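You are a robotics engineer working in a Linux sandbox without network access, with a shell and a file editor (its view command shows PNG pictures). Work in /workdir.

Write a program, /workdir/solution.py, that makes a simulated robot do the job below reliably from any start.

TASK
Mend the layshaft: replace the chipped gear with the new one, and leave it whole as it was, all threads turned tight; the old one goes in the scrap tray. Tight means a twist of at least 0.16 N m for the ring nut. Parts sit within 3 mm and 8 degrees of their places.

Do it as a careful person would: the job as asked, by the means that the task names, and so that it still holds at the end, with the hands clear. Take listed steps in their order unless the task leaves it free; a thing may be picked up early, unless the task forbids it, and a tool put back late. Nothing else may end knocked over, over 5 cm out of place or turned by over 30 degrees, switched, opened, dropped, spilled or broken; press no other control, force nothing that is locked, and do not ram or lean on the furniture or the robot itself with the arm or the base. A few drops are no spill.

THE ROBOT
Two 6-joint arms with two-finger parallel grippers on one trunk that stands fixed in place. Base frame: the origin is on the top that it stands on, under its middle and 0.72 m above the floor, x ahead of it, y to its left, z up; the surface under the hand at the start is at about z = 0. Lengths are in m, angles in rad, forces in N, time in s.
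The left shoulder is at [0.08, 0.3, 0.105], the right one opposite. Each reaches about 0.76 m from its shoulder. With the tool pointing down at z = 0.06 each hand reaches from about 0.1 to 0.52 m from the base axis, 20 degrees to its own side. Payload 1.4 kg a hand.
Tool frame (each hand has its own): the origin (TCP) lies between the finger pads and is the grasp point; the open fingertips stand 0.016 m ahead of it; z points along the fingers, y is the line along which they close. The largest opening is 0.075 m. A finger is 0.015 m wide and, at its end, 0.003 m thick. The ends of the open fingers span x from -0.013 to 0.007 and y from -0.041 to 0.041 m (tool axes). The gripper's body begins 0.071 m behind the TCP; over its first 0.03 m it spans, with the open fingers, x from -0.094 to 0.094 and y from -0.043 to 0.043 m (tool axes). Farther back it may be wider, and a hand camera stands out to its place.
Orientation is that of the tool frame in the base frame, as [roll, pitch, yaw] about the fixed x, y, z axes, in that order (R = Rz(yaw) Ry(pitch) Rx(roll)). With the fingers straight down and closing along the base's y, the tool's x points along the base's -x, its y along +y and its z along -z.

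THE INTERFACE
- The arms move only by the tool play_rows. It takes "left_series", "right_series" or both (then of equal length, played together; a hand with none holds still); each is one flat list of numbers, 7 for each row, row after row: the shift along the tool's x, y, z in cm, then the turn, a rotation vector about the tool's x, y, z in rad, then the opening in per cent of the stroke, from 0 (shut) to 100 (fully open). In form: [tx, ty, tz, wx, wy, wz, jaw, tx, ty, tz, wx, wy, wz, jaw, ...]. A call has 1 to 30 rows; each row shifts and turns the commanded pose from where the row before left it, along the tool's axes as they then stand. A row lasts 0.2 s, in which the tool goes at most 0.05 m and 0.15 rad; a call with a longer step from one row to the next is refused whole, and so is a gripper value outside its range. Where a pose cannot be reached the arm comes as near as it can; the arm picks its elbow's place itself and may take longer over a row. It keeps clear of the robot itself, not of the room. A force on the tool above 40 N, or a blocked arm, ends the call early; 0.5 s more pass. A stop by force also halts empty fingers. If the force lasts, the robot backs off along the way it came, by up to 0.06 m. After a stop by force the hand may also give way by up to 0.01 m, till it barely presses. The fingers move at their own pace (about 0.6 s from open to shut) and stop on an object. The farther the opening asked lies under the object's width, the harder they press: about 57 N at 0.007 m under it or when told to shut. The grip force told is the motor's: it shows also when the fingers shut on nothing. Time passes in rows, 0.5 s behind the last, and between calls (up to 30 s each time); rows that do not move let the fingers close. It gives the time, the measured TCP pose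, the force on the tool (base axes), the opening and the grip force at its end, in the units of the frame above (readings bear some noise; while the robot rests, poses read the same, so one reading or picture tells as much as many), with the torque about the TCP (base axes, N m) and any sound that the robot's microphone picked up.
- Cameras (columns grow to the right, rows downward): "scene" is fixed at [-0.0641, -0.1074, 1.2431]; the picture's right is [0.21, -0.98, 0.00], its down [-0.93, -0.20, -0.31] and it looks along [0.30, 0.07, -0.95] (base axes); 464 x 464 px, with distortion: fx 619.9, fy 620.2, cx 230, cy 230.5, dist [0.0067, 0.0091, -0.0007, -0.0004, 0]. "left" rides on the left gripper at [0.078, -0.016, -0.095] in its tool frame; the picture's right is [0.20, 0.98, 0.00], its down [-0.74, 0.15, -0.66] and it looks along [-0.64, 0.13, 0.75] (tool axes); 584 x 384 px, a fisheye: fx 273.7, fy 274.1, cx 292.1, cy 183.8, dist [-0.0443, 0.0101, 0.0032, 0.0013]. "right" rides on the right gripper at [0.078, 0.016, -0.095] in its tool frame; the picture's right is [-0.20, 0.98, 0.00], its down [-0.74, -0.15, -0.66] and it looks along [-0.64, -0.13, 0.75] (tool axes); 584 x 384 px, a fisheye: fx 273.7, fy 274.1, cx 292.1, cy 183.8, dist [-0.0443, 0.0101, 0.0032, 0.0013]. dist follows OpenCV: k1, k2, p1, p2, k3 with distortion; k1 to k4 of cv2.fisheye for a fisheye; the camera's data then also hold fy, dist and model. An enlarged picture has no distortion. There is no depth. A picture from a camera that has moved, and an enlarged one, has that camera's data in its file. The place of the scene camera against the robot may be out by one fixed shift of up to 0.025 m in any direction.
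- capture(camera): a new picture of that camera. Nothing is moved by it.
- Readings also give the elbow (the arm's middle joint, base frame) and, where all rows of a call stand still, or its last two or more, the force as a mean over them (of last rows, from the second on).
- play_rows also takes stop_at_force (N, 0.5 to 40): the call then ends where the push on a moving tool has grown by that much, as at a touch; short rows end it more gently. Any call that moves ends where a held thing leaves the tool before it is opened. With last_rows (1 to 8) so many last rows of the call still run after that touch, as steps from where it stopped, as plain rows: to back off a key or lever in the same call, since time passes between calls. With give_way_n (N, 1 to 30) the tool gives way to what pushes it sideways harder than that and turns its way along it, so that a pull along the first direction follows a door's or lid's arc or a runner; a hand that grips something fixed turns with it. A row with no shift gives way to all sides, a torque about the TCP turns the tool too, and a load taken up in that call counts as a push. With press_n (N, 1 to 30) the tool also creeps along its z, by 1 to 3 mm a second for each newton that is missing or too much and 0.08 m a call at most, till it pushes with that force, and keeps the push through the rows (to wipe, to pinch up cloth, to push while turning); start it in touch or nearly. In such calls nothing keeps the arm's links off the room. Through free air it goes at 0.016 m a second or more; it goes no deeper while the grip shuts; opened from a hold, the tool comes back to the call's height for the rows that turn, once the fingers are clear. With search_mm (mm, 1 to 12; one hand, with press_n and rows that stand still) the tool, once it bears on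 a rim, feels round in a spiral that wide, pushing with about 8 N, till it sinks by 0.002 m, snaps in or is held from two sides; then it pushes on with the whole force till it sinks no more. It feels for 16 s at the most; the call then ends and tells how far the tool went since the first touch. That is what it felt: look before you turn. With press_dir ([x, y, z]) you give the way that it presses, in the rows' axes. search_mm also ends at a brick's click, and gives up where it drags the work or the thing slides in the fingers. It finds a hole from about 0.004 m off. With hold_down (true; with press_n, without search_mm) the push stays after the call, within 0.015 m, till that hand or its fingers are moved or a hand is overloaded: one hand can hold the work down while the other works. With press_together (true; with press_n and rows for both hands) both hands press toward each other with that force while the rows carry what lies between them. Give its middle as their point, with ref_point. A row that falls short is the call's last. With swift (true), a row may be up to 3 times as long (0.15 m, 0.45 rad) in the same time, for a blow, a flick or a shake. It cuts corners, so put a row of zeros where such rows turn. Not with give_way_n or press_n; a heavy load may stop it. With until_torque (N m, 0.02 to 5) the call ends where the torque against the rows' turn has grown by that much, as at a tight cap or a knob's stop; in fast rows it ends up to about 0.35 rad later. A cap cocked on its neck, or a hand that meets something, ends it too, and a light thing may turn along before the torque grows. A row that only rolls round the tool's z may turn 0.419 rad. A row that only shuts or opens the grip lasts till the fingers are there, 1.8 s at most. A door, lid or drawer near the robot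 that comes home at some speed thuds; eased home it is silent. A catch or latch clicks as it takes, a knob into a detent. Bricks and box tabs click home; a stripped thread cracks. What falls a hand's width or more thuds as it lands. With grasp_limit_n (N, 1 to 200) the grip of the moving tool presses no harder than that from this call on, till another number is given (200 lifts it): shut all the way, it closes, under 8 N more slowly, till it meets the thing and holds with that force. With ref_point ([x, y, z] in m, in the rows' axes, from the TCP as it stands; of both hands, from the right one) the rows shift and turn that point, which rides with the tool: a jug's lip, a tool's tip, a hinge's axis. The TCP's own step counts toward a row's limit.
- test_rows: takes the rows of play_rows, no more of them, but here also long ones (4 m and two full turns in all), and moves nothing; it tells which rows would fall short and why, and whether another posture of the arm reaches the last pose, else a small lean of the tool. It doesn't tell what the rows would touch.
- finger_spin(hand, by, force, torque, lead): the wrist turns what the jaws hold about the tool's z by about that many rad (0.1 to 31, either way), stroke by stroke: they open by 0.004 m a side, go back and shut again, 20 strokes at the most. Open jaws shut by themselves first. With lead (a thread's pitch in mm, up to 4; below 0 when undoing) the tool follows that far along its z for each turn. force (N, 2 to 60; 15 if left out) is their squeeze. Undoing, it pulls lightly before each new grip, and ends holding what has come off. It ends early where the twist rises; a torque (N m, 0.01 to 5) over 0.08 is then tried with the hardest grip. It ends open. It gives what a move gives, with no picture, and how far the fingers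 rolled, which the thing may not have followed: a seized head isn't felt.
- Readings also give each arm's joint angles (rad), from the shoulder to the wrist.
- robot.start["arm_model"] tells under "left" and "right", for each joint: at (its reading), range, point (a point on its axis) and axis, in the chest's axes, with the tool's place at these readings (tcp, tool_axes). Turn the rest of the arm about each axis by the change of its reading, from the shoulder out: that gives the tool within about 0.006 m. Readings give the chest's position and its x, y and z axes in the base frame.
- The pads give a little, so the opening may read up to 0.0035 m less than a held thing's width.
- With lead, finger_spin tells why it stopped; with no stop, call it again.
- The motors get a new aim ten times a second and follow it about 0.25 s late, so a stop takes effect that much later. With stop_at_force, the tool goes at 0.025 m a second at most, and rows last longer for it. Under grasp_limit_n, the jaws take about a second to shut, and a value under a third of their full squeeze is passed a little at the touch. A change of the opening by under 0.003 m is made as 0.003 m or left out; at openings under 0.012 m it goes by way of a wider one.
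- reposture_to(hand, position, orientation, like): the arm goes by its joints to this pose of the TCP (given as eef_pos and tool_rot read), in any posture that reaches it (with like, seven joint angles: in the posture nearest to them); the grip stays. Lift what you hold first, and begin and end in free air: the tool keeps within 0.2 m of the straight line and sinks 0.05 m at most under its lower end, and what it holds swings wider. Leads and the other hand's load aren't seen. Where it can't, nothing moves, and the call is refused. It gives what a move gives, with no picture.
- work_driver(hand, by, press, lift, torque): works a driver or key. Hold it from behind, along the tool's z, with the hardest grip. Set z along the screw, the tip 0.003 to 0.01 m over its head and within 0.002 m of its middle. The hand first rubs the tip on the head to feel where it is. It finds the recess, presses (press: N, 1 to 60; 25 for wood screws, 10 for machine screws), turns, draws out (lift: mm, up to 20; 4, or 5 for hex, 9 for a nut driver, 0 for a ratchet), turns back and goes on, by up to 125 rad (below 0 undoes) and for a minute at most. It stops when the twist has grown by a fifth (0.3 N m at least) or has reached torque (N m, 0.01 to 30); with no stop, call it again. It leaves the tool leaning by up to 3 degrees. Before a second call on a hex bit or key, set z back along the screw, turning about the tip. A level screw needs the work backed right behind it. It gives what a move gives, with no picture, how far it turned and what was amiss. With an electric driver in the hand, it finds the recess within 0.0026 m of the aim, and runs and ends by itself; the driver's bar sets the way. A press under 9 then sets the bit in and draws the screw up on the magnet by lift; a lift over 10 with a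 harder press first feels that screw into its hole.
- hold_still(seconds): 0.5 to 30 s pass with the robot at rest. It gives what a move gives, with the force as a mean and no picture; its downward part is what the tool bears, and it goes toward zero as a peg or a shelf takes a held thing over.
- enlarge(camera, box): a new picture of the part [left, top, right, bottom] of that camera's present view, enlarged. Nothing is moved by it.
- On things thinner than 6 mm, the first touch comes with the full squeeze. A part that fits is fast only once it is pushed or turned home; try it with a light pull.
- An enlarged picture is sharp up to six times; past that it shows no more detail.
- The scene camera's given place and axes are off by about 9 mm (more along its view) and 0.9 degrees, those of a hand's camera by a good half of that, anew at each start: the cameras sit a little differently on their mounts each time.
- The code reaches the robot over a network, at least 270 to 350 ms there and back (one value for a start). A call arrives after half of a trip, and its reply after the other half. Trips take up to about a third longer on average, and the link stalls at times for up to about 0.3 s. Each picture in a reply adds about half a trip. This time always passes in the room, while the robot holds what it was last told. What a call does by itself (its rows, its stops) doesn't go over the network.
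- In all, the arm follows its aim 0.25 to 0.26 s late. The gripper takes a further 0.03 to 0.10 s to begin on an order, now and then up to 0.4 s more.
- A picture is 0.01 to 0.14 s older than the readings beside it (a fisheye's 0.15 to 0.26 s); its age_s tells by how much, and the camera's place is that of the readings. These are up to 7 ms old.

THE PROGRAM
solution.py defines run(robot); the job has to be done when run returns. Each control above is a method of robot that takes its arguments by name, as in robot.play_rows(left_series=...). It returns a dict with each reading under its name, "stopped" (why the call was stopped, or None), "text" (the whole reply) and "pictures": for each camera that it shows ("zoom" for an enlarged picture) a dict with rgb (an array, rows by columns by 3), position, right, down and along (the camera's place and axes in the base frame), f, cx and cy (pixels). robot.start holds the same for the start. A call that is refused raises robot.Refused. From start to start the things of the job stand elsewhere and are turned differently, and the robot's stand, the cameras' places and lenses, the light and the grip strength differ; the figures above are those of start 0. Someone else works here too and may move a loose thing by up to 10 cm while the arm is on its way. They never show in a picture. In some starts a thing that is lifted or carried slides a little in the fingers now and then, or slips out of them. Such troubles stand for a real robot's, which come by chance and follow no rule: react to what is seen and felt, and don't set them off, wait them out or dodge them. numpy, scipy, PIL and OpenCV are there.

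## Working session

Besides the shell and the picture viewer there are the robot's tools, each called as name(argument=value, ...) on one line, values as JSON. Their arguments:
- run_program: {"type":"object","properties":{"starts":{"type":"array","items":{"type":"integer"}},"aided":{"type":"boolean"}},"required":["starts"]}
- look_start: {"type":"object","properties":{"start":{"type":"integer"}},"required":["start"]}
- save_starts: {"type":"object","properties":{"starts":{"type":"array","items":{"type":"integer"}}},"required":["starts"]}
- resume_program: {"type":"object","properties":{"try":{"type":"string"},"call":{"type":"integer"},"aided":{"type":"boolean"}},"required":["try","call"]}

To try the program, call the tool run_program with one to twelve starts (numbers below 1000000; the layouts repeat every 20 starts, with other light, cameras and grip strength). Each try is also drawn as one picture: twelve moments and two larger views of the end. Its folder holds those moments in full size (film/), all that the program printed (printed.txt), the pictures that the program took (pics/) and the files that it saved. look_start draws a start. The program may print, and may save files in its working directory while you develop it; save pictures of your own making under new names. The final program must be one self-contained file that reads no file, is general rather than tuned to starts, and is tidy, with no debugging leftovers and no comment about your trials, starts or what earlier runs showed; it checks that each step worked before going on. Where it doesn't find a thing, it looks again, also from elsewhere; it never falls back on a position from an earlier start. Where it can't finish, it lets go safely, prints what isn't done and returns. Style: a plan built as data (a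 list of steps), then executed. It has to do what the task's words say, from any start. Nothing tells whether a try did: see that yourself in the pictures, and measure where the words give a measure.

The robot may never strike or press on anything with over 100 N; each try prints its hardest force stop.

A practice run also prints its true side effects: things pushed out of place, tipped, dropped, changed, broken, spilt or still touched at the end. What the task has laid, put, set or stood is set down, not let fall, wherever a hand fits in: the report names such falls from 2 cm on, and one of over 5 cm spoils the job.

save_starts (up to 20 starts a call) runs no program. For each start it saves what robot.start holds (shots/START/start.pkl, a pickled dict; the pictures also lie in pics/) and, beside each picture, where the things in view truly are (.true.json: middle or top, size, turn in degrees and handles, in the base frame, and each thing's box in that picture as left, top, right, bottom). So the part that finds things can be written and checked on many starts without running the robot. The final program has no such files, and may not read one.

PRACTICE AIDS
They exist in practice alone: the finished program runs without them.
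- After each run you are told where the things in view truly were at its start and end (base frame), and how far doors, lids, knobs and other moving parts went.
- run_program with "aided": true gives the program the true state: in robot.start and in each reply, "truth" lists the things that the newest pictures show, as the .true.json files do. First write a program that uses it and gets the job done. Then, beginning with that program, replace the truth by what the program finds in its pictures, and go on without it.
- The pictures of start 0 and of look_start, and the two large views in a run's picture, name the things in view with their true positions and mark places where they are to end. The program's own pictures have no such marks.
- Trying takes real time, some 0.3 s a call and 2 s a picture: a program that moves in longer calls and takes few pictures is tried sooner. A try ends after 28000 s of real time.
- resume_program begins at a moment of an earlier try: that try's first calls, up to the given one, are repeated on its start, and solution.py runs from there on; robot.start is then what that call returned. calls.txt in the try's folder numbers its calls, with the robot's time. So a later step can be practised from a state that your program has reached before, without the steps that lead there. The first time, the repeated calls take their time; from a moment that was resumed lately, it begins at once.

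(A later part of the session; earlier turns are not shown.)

```bash
cd /workdir; cat dev/p3_hand.py
```

```text
# ---------------------------------------------------------------- the arms

STROKE = 75 * MM
WORK_BOX = [172, 0, 412, 240]
CLEAR_HEIGHT = 138 * MM
JOINT_MARGIN = 0.03
PLAY = np.r_[[0.35 * MM] * 3, [0.12 * DEG] * 3]


class Link:
    """The robot with its newest readings."""

    def __init__(self, robot):
        self.robot, self.readings = robot, robot.start

    def call(self, control, **arguments):
        try:
            self.readings = {**self.readings, **getattr(self.robot, control)(**arguments)}
        except self.robot.Refused as refusal:
            raise Trouble(f"{control} was refused: {refusal}") from refusal
        return self.readings


class Hand:
    """One arm, moved by the true pose of its tool in the shaft's frame."""

    def __init__(self, link, side):
        self.link, self.side = link, side
        self.sign = 1 if side == "left" else -1
        start = link.robot.start
        self.chain = Chain(start["arm_model"][side], np.array(start["chest position"]))
        told = pose(start[side + "_eef_pos"],
                    Rotation.from_euler("xyz", start[side + "_tool_rot"]).as_matrix())
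        self.lens = View(start["pictures"][side])
        self.told_mount = inverse(told) @ self.lens.told
        self.jaw = STROKE
        self.aim = self.home = self.joints
        self.load, self.held = None, None
        self.uncalibrate()

    def uncalibrate(self):
        self.base, self.mount, self.doubt = np.eye(4), self.told_mount, 4 * DEG
        self.offsets, self.tip, self.fix = np.zeros(6), np.zeros(3), np.zeros(6)

    def read(self, name):
        return np.array(self.link.readings[f"{self.side}_{name}"])

    @property
    def joints(self):
        return self.read("joint angles")[Chain.JOINTS]

    @property
    def width(self):
        return float(self.read("width"))

    @property
    def tool(self):
        return self.tool_at(self.joints)

    @property
    def camera(self):
        return self.tool @ self.mount

    @property
    def foot(self):
        return apply(self.base, self.chain.points[0]) * [1, 1, 0]

    def tool_at(self, joints):
        frame = self.base @ self.chain.forward(joints + self.offsets) @ pose(self.tip)
        return displaced(frame, self.fix)

    def bearing(self, position):
        """The direction from the arm's foot to a position."""
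        away = np.asarray(position) - self.foot
        return np.arctan2(away[1], away[0])

    def solve(self, goal, margin=0.0):
        """Joint readings for a tool pose; None if it is out of reach."""
        seed = self.chain.home.copy()
        outward = self.bearing(goal[:3, 3])
        seed[0] = self.chain.axes[0, 2] * wrap(outward - heading(self.base @ pose(
            rotation=pointing(0))))
        seed[5] = self.chain.axes[5, 2] * wrap(heading(goal) - outward)
        joints = self.chain.solve(
            inverse(self.base) @ displaced(goal, -self.fix) @ pose(-self.tip), seed)
        camera_to_foot = np.linalg.norm((apply(goal, self.mount[:3, 3]) - self.foot)[:2])
        if joints is None or joints[2] < 0.3 + 4 * margin or camera_to_foot < 0.085 + margin / 2:
            return None
        low, high = self.chain.limits.T
        both = np.array([joints, joints - self.offsets])
        return both[1] if np.minimum(both - low, high - both).min() > margin + self.doubt else None

    def reaches(self, *goals):
        return all(self.solve(goal, JOINT_MARGIN) is not None for goal in goals)

    def rows(self, path):
        """Rows that lead through these joint angles, with the present opening."""
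        rows, opening = [], float(np.clip(100 * self.jaw / STROKE, 0, 100))
        for start, end in zip(path, path[1:]):
            for pieces in range(1, 100):
                frames = [self.chain.forward(q) for q in np.linspace(start, end, pieces + 1)]
                steps = [inverse(a) @ b for a, b in zip(frames, frames[1:])]
                steps = np.array([np.r_[s[:3, 3] * 100, turn_vector(s[:3, :3])] for s in steps])
                if (np.linalg.norm(steps.reshape(-1, 2, 3), axis=2) < [4.5, 0.145]).all():
                    break
            rows += [np.round(step, 6).tolist() + [opening] for step in steps]
        return rows

    def play(self, path, **options):
        """Follows a path of joint angles; gives the reason if the robot stopped short."""
        rows, stopped = self.rows(path), None
        for first in range(0, len(rows), 30):
            series = {self.side + "_series": sum(rows[first:first + 30], [])}
            stopped = self.link.call("play_rows", **series, **options)["stopped"]
            if stopped:
                break
        self.aim, tool = path[-1], self.tool
        if np.linalg.norm((self.tool_at(self.aim) - tool)[:3, 3]) > 14 * MM:
            stopped = stopped or "fell short"
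        if stopped:
            passed = np.vstack([np.linspace(a, b, 6) for a, b in zip(path, path[1:])])
            self.aim = min(passed, key=lambda joints: np.linalg.norm(
                difference(self.tool_at(joints), tool) * [1, 1, 1, 0.1, 0.1, 0.1]))
        if self.load and not self.grips(self.load):
            part, self.load = self.load, None
            part.lose(self.tool_at(path[0]) @ self.held)
            raise Trouble(f"the {part.name} slipped out of the fingers")
        return stopped

    def move(self, *goals, pace=30 * MM, bound=False, **options):
        """Goes straight from goal to goal, by pace in each row.

        A free hand starts from where it is, which takes out its lag. One that is bound to
        the work starts from where it was last sent, so that its push does not add up.
        """
        path = [self.aim if bound else self.joints]
        frame = self.tool_at(path[0])
        for goal in goals:
            gap = difference(goal, frame)
            pieces = int(max(np.linalg.norm(gap[:3]) / pace, np.linalg.norm(gap[3:]) / 0.13)) + 1
            stops = [self.solve(displaced(frame, gap * (k + 1) / pieces)) for k in range(pieces)]
            if stops[-1] is None:
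                raise Trouble(f"the {self.side} hand does not reach a pose")
            path += [joints for joints in stops if joints is not None]
            frame = goal
        return self.play(path, **options)

    def aloft(self, tool):
        """The pose over this one in which the fingers pass the shaft, leaning as it needs."""
        tips = tool @ pose(UP * TIP_AHEAD)
        tips[2, 3] = max(tips[2, 3], CLEAR_HEIGHT)
        for extra in np.arange(0, 46, 2) * DEG:
            raised = tips @ twist([0, 0, 0, 0, -extra, 0]) @ pose(-UP * TIP_AHEAD)
            if self.reaches(raised):
                return raised
        raise Trouble(f"the {self.side} hand cannot be raised there")

    def travel(self, goal):
        """Goes up, across and down to the goal."""
        over = [self.aloft(self.tool), self.aloft(goal)]
        if np.linalg.norm((goal - self.tool)[:2, 3]) < 20 * MM:
            over = []
        if self.move(*over, goal):
            raise Trouble(f"the {self.side} hand was stopped on its way")

    def feel(self, goal):
        """Goes up or down to the goal, or till it touches something.

        The joints' friction can pass for a touch, so a stop counts only if going on gains nothing.
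        """
        for count in range(8):
            before = self.tool[2, 3]
            if not self.move(goal, pace=3 * MM, bound=True, stop_at_force=13):
                return
            if count and abs(self.tool[2, 3] - before) < 0.8 * MM:
                return

    def settle(self, goal):
        """Takes out what lag is left, where it is more than the joints' friction explains."""
        for _ in range(2):
            if np.linalg.norm(difference(goal, self.tool)[:3]) > 2 * MM:
                self.move(goal)

    def descend(self, goal):
        """Lines the open fingers up over the goal and lowers them to it."""
        self.settle(at_height(goal, self.tool[2, 3]))
        self.move(shifted(goal, UP * 16 * MM), pace=10 * MM)
        self.feel(goal)
        if np.linalg.norm((goal - self.tool)[:3, 3]) > 6 * MM:
            raise Trouble(f"the {self.side} hand is held up on its way down")

    def set_jaw(self, width, **options):
        self.jaw = min(width, STROKE)
        self.play([self.aim, self.aim], **options)

    def grips(self, part):
        return abs(self.width - part.diameter + MM) < 4 * MM

    def look(self, box=None):
        if box is None:
            return View(self.link.call("capture", camera=self.side)["pictures"][self.side])
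        return View(self.link.call("enlarge", camera=self.side, box=box)["pictures"]["zoom"])

    def look_at(self, point, radius):
        """An enlarged picture of what lies within this radius of a point."""
        point = apply(inverse(self.camera), point)
        half = int(np.clip(self.lens.focal[0] * radius / np.linalg.norm(point), 40, 150))
        last = np.array(self.lens.image.shape[1::-1]) - 2 * half
        corner = np.clip(self.lens.project(point) - half, 0, last).astype(int)
        return self.look([*corner.tolist(), *(corner + 2 * half).tolist()])

    def believe(self, camera):
        """Takes this camera pose as the true one here and near by."""
        self.fix = np.zeros(6)
        self.fix = difference(camera @ inverse(self.mount), self.tool)

    def sight(self):
        """Takes out the joints' play by a picture of the plate, where enough of that shows."""
        self.fix = np.zeros(6)
        expected = self.camera
        for box in (WORK_BOX, None):
            view = self.look(box)
            camera = locate_camera(view, expected)
            if camera is not None:
                self.believe(fit_plate(view, camera, (2, 2, 1),
                                       lambda moved: difference(moved, expected) / PLAY)[1])
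                return

    def calibrate(self, sightings):
        """Fits the joints' zeros and the arm's place to the sightings of the plate."""
        base = self.base
        spread = np.r_[[3 * DEG] * 6, 30 * MM, 30 * MM, MM, 5 * DEG, [MM] * 3]
        noise = np.r_[[0.7 * MM] * 3, [0.25 * DEG] * 3]

        def adopt(x):
            self.offsets, self.base, self.tip = x[:6], upright(x[6:9], x[9]) @ base, x[10:]
            self.base[2, 3], self.fix = x[8], np.zeros(6)

        def residuals(x):
            adopt(x)
            return np.concatenate([difference(camera @ inverse(self.mount), self.tool_at(joints))
                                   / noise for _, joints, camera in sightings] + [x / spread])

        fit = least_squares(residuals, np.zeros(13), x_scale=spread, loss="soft_l1", f_scale=2)
        adopt(fit.x)
        self.doubt = 0.0
        return np.sqrt(np.mean(fit.fun[:-13] ** 2))
```

```bash
cd /workdir; cat dev/p4_job.py
```

```text
# ---------------------------------------------------------------- gripping

PLAINLY_ALIKE = 0.45
GRIP_FORCE = 40
HARDEST_GRIP = 200
PAD = 13 * MM
MAT_TOP = 14 * MM
BOARD_BACK = 150 * MM
SPOTS = np.array([[-60, 170, 14], [10, 170, 14], [10, 240, 14], [-60, 240, 14], [75, 205, 14],
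                  [-25, 305, 14], [45, 305, 14], [-108, 20, 12], [-108, -45, 12]]) * MM
LOOKOUTS = np.array(list(product((60, -70), range(-340, 341, 136)))) * MM
LEANS = np.arange(0, 33, 2) * DEG
THREAD_START = 121.5 * MM
THREAD_PITCH = 1.25 * MM
SWING = np.linspace(-60, 60, 19) * DEG
TIGHT = 0.22


def gripping(frame, yaw, lean):
    """The tool's pose for holding a level part by its rim, the fingertips just over its foot."""
    rotation = pointing(yaw, lean)
    height = 3 * MM + (TIP_AHEAD - PAD) * np.cos(lean) + 6 * MM * np.sin(lean)
    return pose(frame[:3, 3] + UP * height - rotation @ (UP * PAD), rotation)


def gripper_hull(opening):
    """Points on the outside of the fingers and the gripper's body."""
    finger = np.array([[-5, 3, 16], [6, 3, 16], [-15, 7, 3], [7, 7, 3], [-30, 14, -24], [7, 14, -24]])
    finger = finger * MM + [0, opening / 2, 0]
    body = np.array(list(product(np.linspace(-94, 94, 9), (-50, -25, 0, 25, 50), (-71, -101))))
    return np.vstack([finger, finger * [1, -1, 1], body * MM])


def distance_to_block(points, frame, half_sides, rounding, top):
    beyond = np.abs(apply(inverse(frame), points)[:, :2]) - half_sides
    aside = np.linalg.norm(np.maximum(beyond, 0), axis=1) - rounding
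    return np.hypot(np.maximum(aside, 0), np.maximum(points[:, 2] - top, 0))


def tilt(frame):
    return np.arccos(np.clip(frame[2, 2], -1, 1))


def on_shaft(frame):
    return np.linalg.norm(frame[:2, 3]) < 6 * MM


def seated(part):
    return np.linalg.norm(part.frame[:3, 3] - UP * part.seat) < 2.2 * MM and tilt(part.frame) < 4 * DEG


def resting(hand, part, held, position):
    """The pose of a held part at a position that turns the wrist least; on the shaft, in mesh."""
    yaw = hand.bearing(position) - heading(inverse(held))
    if part.teeth and on_shaft(pose(position)):
        yaw -= wrap(yaw - SPLINE_YAW, SPLINE_PITCH)
    return upright(position, yaw)


def leeway(hand, grip):
    """Poses round a grip that the hand has to reach as well."""
    if on_shaft(grip @ pose(UP * PAD)):
        raised = at_height(grip, CLEAR_HEIGHT + TIP_AHEAD + 2 * MM)
        return [raised, raised @ twist([0, 0, 0, 0, 3 * DEG, 0])]
    outward = unit((grip[:3, 3] - hand.foot) * [1, 1, 0]) * 15 * MM
    return [shifted(grip, outward + UP * z * MM) for z in (-12, 35)]


# ---------------------------------------------------------------- the job

class Job:
    """What is known of the bench, and the steps that work on it."""

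    def __init__(self, robot):
        link = Link(robot)
        self.hands = {side: Hand(link, side) for side in ("left", "right")}
        self.parts = layshaft_parts()
        self.parts["new gear"].lose(pose([0, -PLATE_HALF[1] - 50 * MM, 0]))
        self.tray = None
        self.blocked = []
        self.busy = None

    def use(self, hand):
        """Sends the other hand home before this one works."""
        if self.busy is not hand:
            self.park()
        self.busy = hand
        return hand

    def park(self):
        if self.busy is not None:
            self.busy.jaw = STROKE
            self.busy.travel(self.busy.tool_at(self.busy.home))
            self.busy = None

    def nearest_hand(self, position):
        return min(self.hands.values(), key=lambda hand: np.linalg.norm(hand.foot[:2] - position[:2]))

    # Looking

    def examine(self, hand, part, guess, reach=8 * MM, depth=3 * MM, tilts=(0,)):
        """The part's pose from a close look at where it is thought to be, or None."""
        view = hand.look_at(apply(guess, UP * part.height / 2), part.diameter / 2 + reach + 4 * MM)
        camera = hand.camera
        ray = unit(guess[:3, 3] - camera[:3, 3])
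        guesses = [inverse(camera) @ displaced(guess, np.r_[ray * step, hand.tool[:3, 1] * angle])
                   for step in np.arange(-depth, depth + MM, 3 * MM) for angle in tilts]
        score, frame = find_part(view, part, guesses, reach)
        return camera @ frame if score > (ALIKE if on_shaft(guess) or hand.load else PLAINLY_ALIKE) else None

    def lookouts(self, near, hand=None):
        """Pictures of the bench: first of the place near, then of all others."""
        for spot in sorted([near[:2], *LOOKOUTS], key=lambda spot: np.linalg.norm(spot - near[:2])):
            looker = hand or self.nearest_hand(spot)
            away = np.r_[spot, 0] - looker.foot
            distance = np.linalg.norm(away)
            if distance < 0.55:
                tips = looker.foot + unit(away) * np.clip(distance, 0.21, 0.4) + UP * 0.15
                view_pose = pose(tips, pointing(looker.bearing(tips), 8 * DEG))
                self.use(looker).travel(looker.aloft(view_pose @ pose(-UP * TIP_AHEAD)))
                yield looker, looker.look(), np.r_[spot, 0]

    def search_shaft(self, part):
        """The part's pose on the shaft, looked for from its seat upward, or None."""
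        hand = self.use(self.nearest_hand(np.zeros(3)))
        hand.travel(hand.aloft(gripping(pose(UP * SHAFT_TOP), hand.bearing(np.zeros(3)), 0)))
        hand.sight()
        for z in np.arange(part.seat, SHAFT_TOP + 5 * MM, 8 * MM):
            frame = self.examine(hand, part, upright(UP * z, SPLINE_YAW))
            if frame is not None and on_shaft(frame):
                return frame
        return None

    def search_bench(self, part):
        """The pose of a part that lies loose, or None."""
        others = [other.frame[:3, 3] for other in self.parts.values()
                  if other.frame is not None and not on_shaft(other.frame)]
        for hand, view, spot in self.lookouts(part.last_seen[:3, 3]):
            camera = hand.camera
            found = [(score, camera @ frame) for z in (0, MAT_TOP, PLATE_TOP) for score, frame in
                     search_plane(view, inverse(camera) @ pose(spot + UP * z), part, 0.16, MM)]
            tried = list(others)
            for score, guess in sorted(found, key=lambda candidate: -candidate[0])[:6]:
                if score < 0.15 or any(np.linalg.norm(guess[:3, 3] - t) < 20 * MM for t in tried):
                    continue
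                tried.append(guess[:3, 3])
                frame = self.examine(hand, part, guess, depth=9 * MM)
                if frame is not None:
                    return frame
        return None

    def locate(self, name):
        """The part of that name, searched for if its place is not known."""
        part = self.parts[name]
        if part.frame is None and np.linalg.norm(part.last_seen[:2, 3]) < part.diameter:
            part.frame = self.search_shaft(part)
        if part.frame is None:
            part.frame = self.search_bench(part)
        if part.frame is None:
            raise Trouble(f"the {name} is nowhere to be seen")
        return part

    def search_tray(self, hand=None):
        """The middle of the tray's floor, from a new look."""
        near = self.tray[:3, 3] if self.tray is not None else self.hands["right"].foot * [-0.1, 0.7, 0]
        for looker, view, spot in self.lookouts(near, hand):
            tray = find_tray(view, looker.camera, spot)
            if tray is not None:
                self.tray = tray
                return tray[:3, 3] + UP * TRAY_FLOOR
        raise Trouble("the scrap tray is nowhere to be seen")

    def in_tray(self, part):
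        place = apply(inverse(self.tray), part.frame[:3, 3])
        return (np.abs(place[:2]) < TRAY_HALF - 20 * MM).all() and place[2] < TRAY_FLOOR + 14 * MM

    def confirm(self, hand, part, guess):
        """Takes a close look at a part that is not held, and notes where it is."""
        if on_shaft(guess):
            hand.sight()
        part.frame = self.examine(hand, part, guess, 12 * MM, 6 * MM)
        if part.frame is None:
            part.lose(guess)
            raise Trouble(f"the {part.name} is not where it should be")

    def regard(self, hand):
        """Measures how the part sits in the fingers; tells whether it was seen."""
        part, guess = hand.load, hand.tool @ hand.held
        frame = self.examine(hand, part, guess, 5 * MM)
        if frame is None:
            frame = self.examine(hand, part, guess, 12 * MM, 6 * MM, np.arange(-24, 25, 8) * DEG)
        if frame is not None:
            part.frame, hand.held = frame, inverse(hand.tool) @ frame
        return frame is not None

    # Handling

    def clearance(self, tool, part):
        """How far the gripper, open for this part, stays from everything else."""
        points = apply(tool, gripper_hull(part.diameter + 14 * MM))
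        blocks = [(np.eye(4), PLATE_HALF + 8 * MM, 0, PLATE_TOP), (np.eye(4), 0, 29 * MM, SHAFT_TOP)]
        if self.tray is not None:
            blocks.append((self.tray, TRAY_HALF, 0, TRAY_RIM))
        blocks += [(other.frame, 0, other.diameter / 2, other.frame[2, 3] + other.height)
                   for other in self.parts.values() if other is not part and other.frame is not None]
        under = tool[None, :3, 3] * [1, 1, 0]
        to_leaflet = (BOARD_BACK + points[:, 2] / 2 - points[:, 0]).min()
        return min([to_leaflet] + [distance_to_block(points, *block).min() for block in blocks
                                   if distance_to_block(under, *block)[0] > 0])

    def choose_grip(self, part, position):
        """The hand, yaw and lean that best take the part from its place to the position."""
        options = []
        for hand, lean, roll in product(self.hands.values(), LEANS, np.arange(-90, 91, 10) * DEG):
            yaw = hand.bearing(part.frame[:3, 3]) + roll
            start = gripping(part.frame, yaw, lean)
            held = inverse(start) @ upright(part.frame[:3, 3], heading(part.frame))
            end = resting(hand, part, held, position) @ inverse(held)
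            stretch = max(np.linalg.norm((tool[:3, 3] - hand.foot)[:2]) for tool in (start, end))
            cost = (lean + 0.1 * abs(roll) + 0.4 * abs(wrap(heading(end) - hand.bearing(position)))
                    + 40 * max(0, 15 * MM - self.clearance(start, part))
                    + 10 * max(0, stretch - 0.43) + 2 * DEG * (hand is not self.busy))
            options.append((cost, hand, yaw, lean, start, end))
        for _, hand, yaw, lean, *ends in sorted(options, key=lambda option: option[0]):
            if all(hand.reaches(end, *leeway(hand, end)) for end in ends):
                return hand, yaw, lean
        raise Trouble(f"no hand reaches both the {part.name} and its place")

    def fetch(self, part, position):
        """Takes a part from wherever it is, in a grip fit for the position; gives the hand."""
        hand, yaw, lean = self.choose_grip(part, position)
        self.use(hand).jaw = STROKE
        grip = gripping(part.frame, yaw, lean)
        mounted = on_shaft(part.frame)
        hand.travel(hand.aloft(grip) if mounted else shifted(grip, UP * 30 * MM))
        self.confirm(hand, part, part.frame)
        grip = gripping(pose(UP * part.frame[2, 3]) if mounted else part.frame, yaw, lean)
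        hand.jaw = min(part.diameter + 14 * MM, STROKE)
        hand.descend(grip)
        hand.settle(grip)
        hand.set_jaw(0, grasp_limit_n=GRIP_FORCE)
        if not hand.grips(part):
            raise Trouble(f"the fingers missed the {part.name}")
        hand.load, hand.held = part, inverse(hand.tool) @ part.frame
        if mounted:
            self.slide(hand, at_height(grip @ hand.held, CLEAR_HEIGHT - 2 * MM))
        else:
            hand.move(shifted(grip, UP * 25 * MM), pace=8 * MM, bound=True)
        if not self.regard(hand):
            raise Trouble(f"the {part.name} is not seen in the fingers")
        return hand

    def slide(self, hand, goal):
        """Takes the held part along the shaft to the goal, rocking it where it catches."""
        part, grip = hand.load, inverse(hand.held)
        way = np.sign(goal[2, 3] - (hand.tool @ hand.held)[2, 3])
        for rocking in (1.0, 1.5, 2.0, 2.5, 3.0, 0):
            hand.feel(shifted(goal, UP * way * 2 * MM) @ grip)
            z = (hand.tool @ hand.held)[2, 3]
            if way * (goal[2, 3] - z) < 1.8 * MM:
                return
            phases = np.linspace(0, 4 * np.pi, 25)
            sizes = rocking * np.sin(phases / 4)
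            hand.move(*(displaced(at_height(goal, z + way * 2.5 * MM), np.r_[
                size * MM * np.cos(phase), size * MM * np.sin(phase), 0, 0, 0,
                size * 4 * DEG * np.sin(phase / 2) * bool(part.teeth)]) @ grip
                for size, phase in zip(sizes, phases)), bound=True)
        raise Trouble(f"the {part.name} catches on the shaft")

    def release(self, hand):
        """Opens the fingers, draws them up and looks how the part was left."""
        part, hand.load = hand.load, None
        guess = hand.tool @ hand.held
        part.lose(guess)
        hand.set_jaw(part.diameter + 10 * MM)
        tool = hand.tool_at(hand.aim)
        hand.move(hand.aloft(tool) if on_shaft(guess) else shifted(tool, UP * 30 * MM),
                  pace=10 * MM, bound=True)
        hand.set_jaw(STROKE)
        self.confirm(hand, part, guess)

    def set_down(self, hand, position):
        """Lowers the held part, level, till it touches, and lets go."""
        part = hand.load
        hand.travel(resting(hand, part, hand.held, position + UP * 32 * MM) @ inverse(hand.held))
        self.regard(hand)
        goal = resting(hand, part, hand.held, position) @ inverse(hand.held)
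        hand.settle(at_height(goal, hand.tool[2, 3]))
        hand.feel(shifted(goal, -UP * 12 * MM))
        if hand.tool[2, 3] > goal[2, 3] + 9 * MM:
            self.blocked.append(position)
            raise Trouble(f"something lies where the {part.name} was to go")
        self.release(hand)

    def free_spot(self, hand=None):
        """A free place on the mat or the board, in reach of the hand if one is given."""
        taken = self.blocked + [part.frame[:3, 3] for part in self.parts.values()
                                if part.frame is not None and (not hand or part is not hand.load)]
        for spot in SPOTS:
            if all(np.linalg.norm(spot - other) > 60 * MM for other in taken):
                if hand is None:
                    return spot
                grip = resting(hand, hand.load, hand.held, spot) @ inverse(hand.held)
                if hand.reaches(grip, *leeway(hand, grip)) and self.clearance(grip, hand.load) > 5 * MM:
                    return spot
        raise Trouble("there is no free place to lay it down")

    def put_on(self, part, z):
        """Fetches a part, lines it up over the shaft and lets it down to the height z."""
        hand = self.fetch(part, UP * part.seat)
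        hover = SHAFT_TOP + 6 * MM
        goal = resting(hand, part, hand.held, UP * hover)
        hand.travel(hand.aloft(goal @ inverse(hand.held)))
        for _ in range(4):
            hand.sight()
            if not self.regard(hand):
                raise Trouble(f"the {part.name} is not seen in the fingers")
            goal = resting(hand, part, hand.held, UP * hover)
            if (np.abs(difference(goal, part.frame)) < [MM, MM, 2.5 * MM, DEG, DEG, 2 * DEG]).all():
                break
            hand.move(goal @ inverse(hand.held), pace=3 * MM)
        self.slide(hand, at_height(goal, z))
        self.release(hand)

    def stance(self, nut):
        """Brings a hand over the nut; gives it and its pose for any height and roll."""
        for lean, hand in product(LEANS, self.hands.values()):
            def grip(z, roll):
                return gripping(pose(UP * z), hand.bearing(np.zeros(3)) + roll, lean)
            if hand.reaches(*(grip(SHAFT_TOP + 2 * MM, roll) for roll in SWING[::9])):
                self.use(hand).jaw = nut.diameter + 10 * MM
                hand.travel(hand.aloft(grip(nut.seat, 0)))
                self.confirm(hand, nut, nut.frame)
                hand.descend(grip(max(nut.frame[2, 3], nut.seat), 0))
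                return hand, grip
        raise Trouble(f"no hand can turn the {nut.name}")

    def stroke(self, hand, grip, nut, rolls, look, press=0.0, **options):
        """Takes the nut anew and turns it through these rolls; gives the reason of a stop."""
        if hand.jaw == 0:
            hand.set_jaw(nut.diameter + 10 * MM)
        z, roll = nut.frame[2, 3], wrap(heading(hand.tool) - hand.bearing(np.zeros(3)))
        hand.move(*(grip(z, back) for back in np.linspace(roll, rolls[0], len(SWING))), pace=5 * MM)
        if look:
            self.confirm(hand, nut, nut.frame)
            z = max(nut.frame[2, 3], nut.seat)
        hand.settle(grip(z, rolls[0]))
        hand.set_jaw(0, grasp_limit_n=HARDEST_GRIP)
        if not hand.grips(nut):
            raise Trouble(f"the fingers missed the {nut.name}")
        hand.held = inverse(hand.tool) @ pose(UP * z)
        heights = np.maximum(z + THREAD_PITCH * (rolls - rolls[0]) / (2 * np.pi), nut.seat)
        nut.frame = pose(UP * heights[-1])
        return hand.move(*map(grip, heights - press, rolls), bound=True, **options)

    def lay_by(self, hand):
        """Takes the held part off the shaft, if it is on it, and lays it on a free place."""
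        frame = hand.tool @ hand.held
        if on_shaft(frame) and frame[2, 3] < SHAFT_TOP + 3 * MM:
            self.slide(hand, at_height(frame, CLEAR_HEIGHT - 2 * MM))
        self.set_down(hand, self.free_spot(hand))

    def let_go(self):
        """Lays down what the working hand holds and draws the hand up, open."""
        hand = self.busy
        if hand is None:
            return
        for _ in range(3):
            if hand.load:
                attempt(self.lay_by, hand)
        if hand.load:
            hand.feel(at_height(hand.tool, TIP_AHEAD))
            attempt(self.release, hand)
        hand.set_jaw(max(hand.jaw, hand.width + 12 * MM))
        hand.move(hand.aloft(hand.tool), pace=10 * MM)
        hand.set_jaw(STROKE)

    # The steps; each goes on from whatever state it meets

    def survey(self, side):
        """Finds the plate with one hand and calibrates that arm and its camera on it."""
        hand = self.use(self.hands[side])
        hand.uncalibrate()
        hand.set_jaw(STROKE)

        def sighting(roll, height, box):
            yaw = hand.bearing(np.zeros(3)) + roll * DEG * hand.sign
            hand.move(hand.aloft(pose(UP * height * MM, pointing(yaw)) @ pose(-UP * TIP_AHEAD)))
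            view = hand.look(box)
            camera = locate_camera(view, hand.camera)
            if camera is not None and box:
                camera = anchor_camera(view, camera, self.parts["ring nut"])
            if camera is None:
                return None
            hand.believe(camera)
            return view, hand.joints, camera

        for x, y, yaw in ((0.25, 0.16, -55), (0.2, 0.1, -25), (0.3, 0.18, -80)):
            hand.base = np.eye(4)
            hand.travel(pose([x, y * hand.sign, 0.2], pointing(yaw * DEG * hand.sign, 18 * DEG)))
            plate = find_plate(hand.look(), hand.camera, (0.25, 0))
            if plate is not None:
                hand.base = inverse(plate)
                if sighting(0, 170, None):
                    break
        else:
            raise Trouble("the shaft's plate is not in sight")
        sightings = list(filter(None, (sighting(roll, height, WORK_BOX) for roll, height in (
            (0, 160), (50, 155), (25, 144), (-25, 144), (-50, 155), (0, 140)))))
        if len(sightings) < 4:
            raise Trouble("the shaft's plate is seen too poorly")
        hand.mount, agreeing = fit_mount([view for view, *_ in sightings], hand.mount, hand.width)
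        if agreeing < 0.3 or hand.calibrate(sightings) > 2.5:
            raise Trouble(f"the {side} arm's pictures and readings do not agree")

    def unscrew(self, name):
        """Turns the nut till a light pull lifts it, and lays it on the mat."""
        nut = self.locate(name)
        if not on_shaft(nut.frame):
            return
        hand, grip = self.stance(nut)
        for count in range(36):
            self.stroke(hand, grip, nut, SWING, look=count % 3 == 2)
            z, before = nut.frame[2, 3], hand.tool[2, 3]
            if z > THREAD_START - 1.5 * MM:
                hand.move(grip(z + 4.5 * MM, SWING[-1]), pace=2 * MM, bound=True)
                if hand.tool[2, 3] - before > 2.8 * MM:
                    break
                hand.move(grip(z, SWING[-1]), bound=True)
        else:
            raise Trouble(f"the {name} does not come off")
        hand.load = nut
        hand.feel(hand.aloft(grip(z, SWING[-1])))
        self.regard(hand)
        self.set_down(hand, self.free_spot(hand))

    def set_aside(self, name):
        part = self.locate(name)
        if on_shaft(part.frame):
            hand = self.fetch(part, self.free_spot())
            self.set_down(hand, self.free_spot(hand))

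    def scrap(self, name):
        part, floor = self.locate(name), self.search_tray()
        if not self.in_tray(part):
            hand = self.fetch(part, floor)
            self.set_down(hand, self.search_tray(hand))
            self.search_tray(hand)
            if not self.in_tray(part):
                raise Trouble(f"the {name} does not lie in the tray")

    def mount(self, name):
        part = self.locate(name)
        if not seated(part):
            self.put_on(part, part.seat)
        if not seated(part):
            raise Trouble(f"the {name} does not sit in its place")

    def screw_on(self, name):
        """Runs the nut down its thread till it resists a new grip with more than the twist asked."""
        nut = self.locate(name)
        if not on_shaft(nut.frame):
            self.put_on(nut, THREAD_START + 0.5 * MM)
        hand, grip = self.stance(nut)
        running = [0.0]
        for count in range(40):
            press = 2 * MM * (nut.frame[2, 3] > THREAD_START - 1.5 * MM)
            if not self.stroke(hand, grip, nut, -SWING, count % 3 == 2, press, until_torque=TIGHT):
                running.append(hand.read("wrist_torque")[2])
                continue
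            self.stroke(hand, grip, nut, -SWING[:3], look=True)
            if hand.read("wrist_torque")[2] - np.median(running) > TIGHT:
                break
        else:
            raise Trouble(f"the {name} does not get tight")
        hand.load = nut
        self.release(hand)
        if not seated(nut):
            self.unscrew(name)
            raise Trouble(f"the {name} jammed short of its seat")


PLAN = [
    (Job.survey, "right"),
    (Job.survey, "left"),
    (Job.unscrew, "ring nut"),
    (Job.set_aside, "bearing"),
    (Job.set_aside, "small gear"),
    (Job.set_aside, "spacer"),
    (Job.scrap, "chipped gear"),
    (Job.mount, "new gear"),
    (Job.mount, "spacer"),
    (Job.mount, "small gear"),
    (Job.mount, "bearing"),
    (Job.screw_on, "ring nut"),
]
ATTEMPTS = 6


def attempt(action, *arguments):
    """Tells whether the action worked, and prints why if it did not."""
    try:
        action(*arguments)
    except Trouble as trouble:
        print(f"{action.__name__}: {trouble}")
        return False
    return True


def run(robot):
    job = Job(robot)
    for number, (step, subject) in enumerate(PLAN):
        for _ in range(ATTEMPTS):
            if attempt(step, job, subject):
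                break
            attempt(job.let_go)
        else:
            print("Not done:", "; ".join(f"{step.__name__} {subject}" for step, subject in PLAN[number:]))
            break
    attempt(job.park)
```

```bash
cd /workdir; cat dev/x_common.py dev/build.sh dev/dbg.py dev/lg.py dev/t15.py dev/mont.py; cat dev/x8.py; ls runs; ls runs/020_start4 | head -30; df -h /workdir | tail -1
```

```text
import pickle, os, sys, traceback, builtins, time
DBG=[]
def dprint(*a): DBG.append(' '.join(str(x) for x in a))
np.set_printoptions(precision=2,suppress=True,linewidth=200)
K=np.array([1e3,1e3,1e3,1/DEG,1/DEG,1/DEG])
LOG=[];NCALL=[0]
def rec(tag,hand,view,**kw):
    LOG.append(dict(tag=tag,call=NCALL[0],side=hand.side,q=hand.joints,width=hand.width,cam=hand.camera,mount=hand.mount,rgb=view.image.astype(np.uint8),focal=view.focal,centre=view.centre,fisheye=view.fisheye,truth=hand.link.readings.get('truth'),**kw))
def say(tag,hand,st=None):
    T=hand.tool
    dprint('  ',NCALL[0],tag,hand.side[0],'p',(T@pose(UP*TIP_AHEAD))[:3,3]*1e3,'yaw %.0f ln %.0f'%(heading(T)/DEG,180-tilt(T)/DEG),'q4 %.2f'%hand.joints[3],'lag',difference(hand.tool_at(hand.aim),T)*K,'F',hand.read('force'),'Mz',hand.read('wrist_torque')[2],'w %.1f'%(hand.width*1e3),hand.read('grasp_force'),(st or '')[:110],hand.link.readings.get('sound') or '')
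_call=Link.call
def call(self,control,**a):
    NCALL[0]+=1;return _call(self,control,**a)
Link.call=call
_play=Hand.play
def play(self,path,**o):
    st='EXC'
    try:
        st=_play(self,path,**o);return st
    finally:
        f=sys._getframe(1);names=[]
        while f and len(names)<3: names.append(f.f_code.co_name);f=f.f_back
        say('/'.join(n for n in names[::-1] if n!='move'),self,st or (self.link.readings.get('stopped') if st=='EXC' else None))
Hand.play=play
_look=Hand.look
def look(self,box=None):
    v=_look(self,box);f=sys._getframe(1)
    if f.f_code.co_name=='look_at': f=f.f_back
    rec(f.f_code.co_name,self,v,part=getattr(f.f_locals.get('part'),'name',None),guess=f.f_locals.get('guess'));return v
Hand.look=look
_ps=per_side;SIDES=[None]
def per_side(p,h):
    SIDES[0]=_ps(p,h);return SIDES[0]
_lc=locate_camera
def locate_camera(view,camera):
    c=_lc(view,camera);dprint('    #%d plate'%(len(LOG)-1),SIDES[0],'FAILED' if c is None else difference(c,camera)*K);LOG[-1]['fit']=c;return c
_fm=fit_mount
def fit_mount(v,m,w):
    m2,ok=_fm(v,m,w);dprint('    mount',difference(m2,m)*K,'%.2f'%ok);return m2,ok
_cal=Hand.calibrate
def calibrate(self,s):
    r=_cal(self,s);dprint('    calib %.2f'%r,self.offsets/DEG,self.tip*1e3,self.base[:3,3]*1e3);return r
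Hand.calibrate=calibrate
_find=find_part
def find_part(view,part,guesses,reach):
    s,f=_find(view,part,guesses,reach);d=LOG[-1];W=d['cam']@f;d['found']=(s,f)
    T=d['truth'] or [];sh=[t for t in T if t['name']=='splined shaft'];nm={'bearing':'shaft bearing','spacer':'bronze spacer'}.get(part.name,part.name)
    if sh: ORIGIN[:]=sh[0]['centre'][:2]
    tr=[(np.r_[np.array(t['centre'][:2])-ORIGIN,t['centre'][2]-part.height/2]*1e3,t['yaw'],t['tilt']) for t in T if t['name']==nm and t['centre'][2]!=.063]
    dprint('    #%d %s %.2f'%(len(LOG)-1,part.name,s),W[:3,3]*1e3,'tilt',W[:2,2]/DEG,'yaw %.1f'%(heading(W)/DEG),'in tool',(d['mount']@f)[:3,3]*1e3,'true',*(tr[0] if tr else ()));return s,f
ORIGIN=np.zeros(2)
_ft=find_tray
def find_tray(v,c,n):
    t=_ft(v,c,n);dprint('    #%d tray'%(len(LOG)-1),None if t is None else (t[:2,3]*1e3,round(heading(t)/DEG)),'true',[((np.array(q['centre'][:2])-ORIGIN)*1e3,q['yaw']) for q in LOG[-1]['truth'] or [] if q['name']=='scrap tray' and 'centre' in q]);return t
STATES={}
def snapshot(job):
    links=[h.link for h in job.hands.values()]
    for h in job.hands.values(): h.link=None
    def plain(o): return o
    d=dict(last={n:p.last_seen for n,p in job.parts.items()},hands={s:{**{k:v for k,v in h.__dict__.items() if k not in('chain','lens','load')},'chain':h.chain.__dict__,'lens':h.lens.__dict__,'load':h.load and h.load.name} for s,h in job.hands.items()},parts={n:p.frame for n,p in job.parts.items()},rest={k:v for k,v in job.__dict__.items() if k not in('hands','parts','busy')},busy=job.busy and job.busy.side)
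    STATES[NCALL[0]]=pickle.dumps(d)
    for h,l in zip(job.hands.values(),links): h.link=l
def dump():
    open('debug.txt','w').write('\n'.join(DBG)+'\n')
    pickle.dump(LOG,open('log.pkl','wb'));pickle.dump(STATES,open('state.pkl','wb'))
def restore(robot,run,call):
    d=pickle.loads(pickle.load(open(f'/workdir/runs/{run}/state.pkl','rb'))[call]);NCALL[0]=call
    job=Job.__new__(Job);link=Link(robot);job.parts=layshaft_parts();job.hands={}
    for n,f in d['parts'].items(): job.parts[n].frame=f;job.parts[n].last_seen=d['last'][n]
    for s,v in d['hands'].items():
        h=Hand.__new__(Hand);h.__dict__.update(v);h.link=link;h.load=job.parts.get(v['load'])
        h.chain=Chain.__new__(Chain);h.chain.__dict__.update(v['chain']);h.lens=View.__new__(View);h.lens.__dict__.update(v['lens']);job.hands[s]=h
    job.__dict__.update(d['rest']);job.busy=job.hands.get(d['busy']);return job
JOB=[None]
def attempt(action,*arguments):
    job=getattr(action,'__self__',None) or arguments[0]
    snapshot(job);dprint('STEP',NCALL[0],action.__name__,*arguments[1:],'cpu %.0f'%time.process_time(),'t',job.hands['left'].link.readings['time'])
    try:
        action(*arguments)
    except Trouble as trouble:
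        dprint('TROUBLE',NCALL[0],trouble);print(NCALL[0],action.__name__,*arguments[1:],':',trouble);return False
    return True
_run=run
def run(robot):
    try: _run(robot)
    finally: dprint('END',NCALL[0]);print('calls',NCALL[0],'pics',len(LOG),'cpu %.0f'%time.process_time());dump()
def resume(robot,name,call,first):
    job=restore(robot,name,call)
    global Job,PLAN
    PLAN=PLAN[first:];real=Job;Job=lambda r:job
    try: _run(robot)
    finally: Job=real;dprint('END',NCALL[0]);dump()
cd /workdir; cat dev/p1_geo.py dev/p2_vis.py dev/p2b_parts.py dev/p3_hand.py dev/p4_job.py dev/x_common.py "$@" > solution.py
import sys,re
run,a,b=sys.argv[1],int(sys.argv[2]),int(sys.argv[3]);skip=sys.argv[4] if len(sys.argv)>4 else None
n=0
for l in open(f'/workdir/runs/{run}/debug.txt'):
    m=re.match(r'\s*(?:STEP |TROUBLE )?(\d+) ',l)
    if m: n=int(m.group(1))
    if a<=n<=b and not (skip and re.search(skip,l)):
        l=re.sub(r'(-?\d+\.\d)\d+',r'\1',l) if not l.strip().startswith('#') else re.sub(r'(?<=[\[ ])(-?\d+\.\d)\d(?=[^\[]*\])',r'\1',l)
        l=re.sub(r'\s+',' ',l).replace('[ ','[').replace(' ]',']')
        print(l[:210])
import pickle,sys,glob,json,time
exec(open('/workdir/dev/p1_geo.py').read()+open('/workdir/dev/p2_vis.py').read()+open('/workdir/dev/p2b_parts.py').read())
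np.set_printoptions(precision=2,suppress=True,linewidth=200)
K=np.array([1e3,1e3,1e3,1/DEG,1/DEG,1/DEG])
def getlog(run):
    L=pickle.load(open(f'/workdir/runs/{run}/log.pkl','rb'))
    for d in L:
        v=View.__new__(View);v.image=d['rgb'].astype(np.float32);v.focal=d['focal'];v.centre=d['centre'];v.fisheye=d['fisheye'];d['v']=v
    return L
def draw(v,uv,col=(255,0,255),s=1,im=None):
    if im is None: im=cv2.resize(v.image.astype(np.uint8),None,fx=s,fy=s,interpolation=cv2.INTER_CUBIC)
    for u in uv:
        if np.isfinite(u).all():
            x,y=np.round((u+.5)*s-.5).astype(int)
            if 0<=x<im.shape[1] and 0<=y<im.shape[0]: im[y:y+(s>1)+1,x:x+(s>1)+1]=col
    return im
def show(ims,cols=3,name='/workdir/m0.png'):
    ims=[np.nan_to_num(i).astype(np.uint8) for i in ims]
    h=max(i.shape[0] for i in ims);w=max(i.shape[1] for i in ims)
    ims=[np.pad(i if i.ndim==3 else i[...,None].repeat(3,2),((0,h-i.shape[0]),(0,w-i.shape[1]),(0,0))) for i in ims]
    cols=min(cols,len(ims))
    while len(ims)%cols: ims.append(ims[0]*0)
    cv2.imwrite(name,np.vstack([np.hstack(ims[i:i+cols]) for i in range(0,len(ims),cols)])[...,::-1])
exec(open('/workdir/dev/lg.py').read());exec(open('/workdir/dev/p3_hand.py').read())
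nut=layshaft_parts()['ring nut'];E=[]
def hand_of(run,side):
    st=pickle.load(open(f'/workdir/runs/{run}/state.pkl','rb'));v=pickle.loads(st[max(st)])['hands'][side]
    h=Hand.__new__(Hand);h.__dict__.update(v);h.chain=Chain.__new__(Chain);h.chain.__dict__.update(v['chain']);return h
rows=[]
for run in sorted(glob.glob('/workdir/runs/016_*')):
    run=run.split('/')[-1];L=getlog(run)
    for side in('right','left'):
        D=[d for d in L if d['side']==side and 'fit' in d and d['v'].image.shape[0]>500][:6]
        A=[locate_camera(d['v'],d['cam']) for d in D];A=[None if a is None else anchor_camera(d['v'],a,nut) for a,d in zip(A,D)];h=hand_of(run,side)
        D=[d for d,a in zip(D,A) if a is not None];A=[a for a in A if a is not None]
        S=[(0,d['q'],a) for d,a in zip(D,A)]
        b0=h.base.copy();r=h.calibrate(S)
        out=[]
        for k in range(len(S)):
            h.base=b0.copy();h.calibrate(S[:k]+S[k+1:]);d=D[k];c0=h.tool_at(d['q'])@h.mount
            res=[c0,locate_camera(d['v'],c0)]
            if res[1] is None: res[1]=c0;print('none')
            res.append(fit_plate(d['v'],res[1],(2,2,1),lambda c:difference(c,c0)/PLAY)[1])
            out.append([np.linalg.norm((apply(A[k]@inverse(c),UP*.125)-UP*.125)[:2])*1e3 for c in res])
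        rows+=out
        if r>.85 or len(A)<6 or np.max(out,0)[2]>.9: print(run[4:],side,'calib %.2f'%r,len(A),np.max(out,0))
rows=np.array(rows);print(np.sqrt((rows**2).mean(0)),np.percentile(rows,95,0),rows.max(0))
import sys,glob
from PIL import Image, ImageDraw
def mont(files,out,cols=3,size=None):
    ims=[Image.open(f).convert('RGB') for f in files]
    if size: ims=[i.resize((size,int(i.height*size/i.width)),Image.LANCZOS) for i in ims]
    w=max(i.width for i in ims);h=max(i.height for i in ims)
    W=Image.new('RGB',(w*min(cols,len(ims)),h*((len(ims)+cols-1)//cols)))
    d=ImageDraw.Draw(W)
    for k,i in enumerate(ims):
        W.paste(i,((k%cols)*w,(k//cols)*h)); d.text(((k%cols)*w+3,(k//cols)*h+3),files[k].split('/')[-1],fill=(255,255,0))
    W.save(out)
if __name__=='__main__':
    mont(sys.argv[3:],'/workdir/m0.png',int(sys.argv[1]),int(sys.argv[2]) or None)
def run(robot):
    job=Job(robot);h=job.hands['left'];T0=h.tool
    for b,yaw,lean in((0,0,0),(0,0,15),(-30,-30,0),(0,-60,0),(-70,-70,0)):
        out=[]
        for r in (0.2,0.18,0.17,0.16,0.15,0.13):
            g=pose(h.foot+r*np.array([np.cos(b*DEG),np.sin(b*DEG),0])+UP*0.004,pointing(yaw*DEG,lean*DEG))@pose(-UP*TIP_AHEAD)
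            fr=[T0,at_height(g,0.1),g];rows=[]
            for a,c in zip(fr,fr[1:]):
                s=inverse(a)@c;rows+=[*(s[:3,3]*100),*turn_vector(s[:3,:3]),100]
            t=robot.test_rows(left_series=[float(x) for x in rows])['text']
            if 'short' in t and 'no row' not in t: out.append((r,t[:230],h.solve(g)));break
        print(b,yaw,lean,out or t[:100])
002_start13
003_start14
003_start2
004_start3
005_start3
005_start8
006_start10
007_start3
008_start3
009_start3
010_start3
011_start3
012_start3
013_start3
014_start3
015_start0
015_start1
015_start7
016_start1
016_start11
016_start12
016_start13
016_start15
016_start16
016_start17
016_start19
016_start4
016_start5
016_start6
016_start9
017_start0
017_start1
017_start13
017_start15
017_start5
017_start8
018_start1
019_start13
020_start1
020_start10
020_start15
020_start19
020_start2
020_start4
020_start6
020_start9
calls.txt
debug.txt
film
film.png
log.pkl
pics
printed.txt
solution.py
state.pkl
/dev/vda        252G  7.5G   74G  10% /
```

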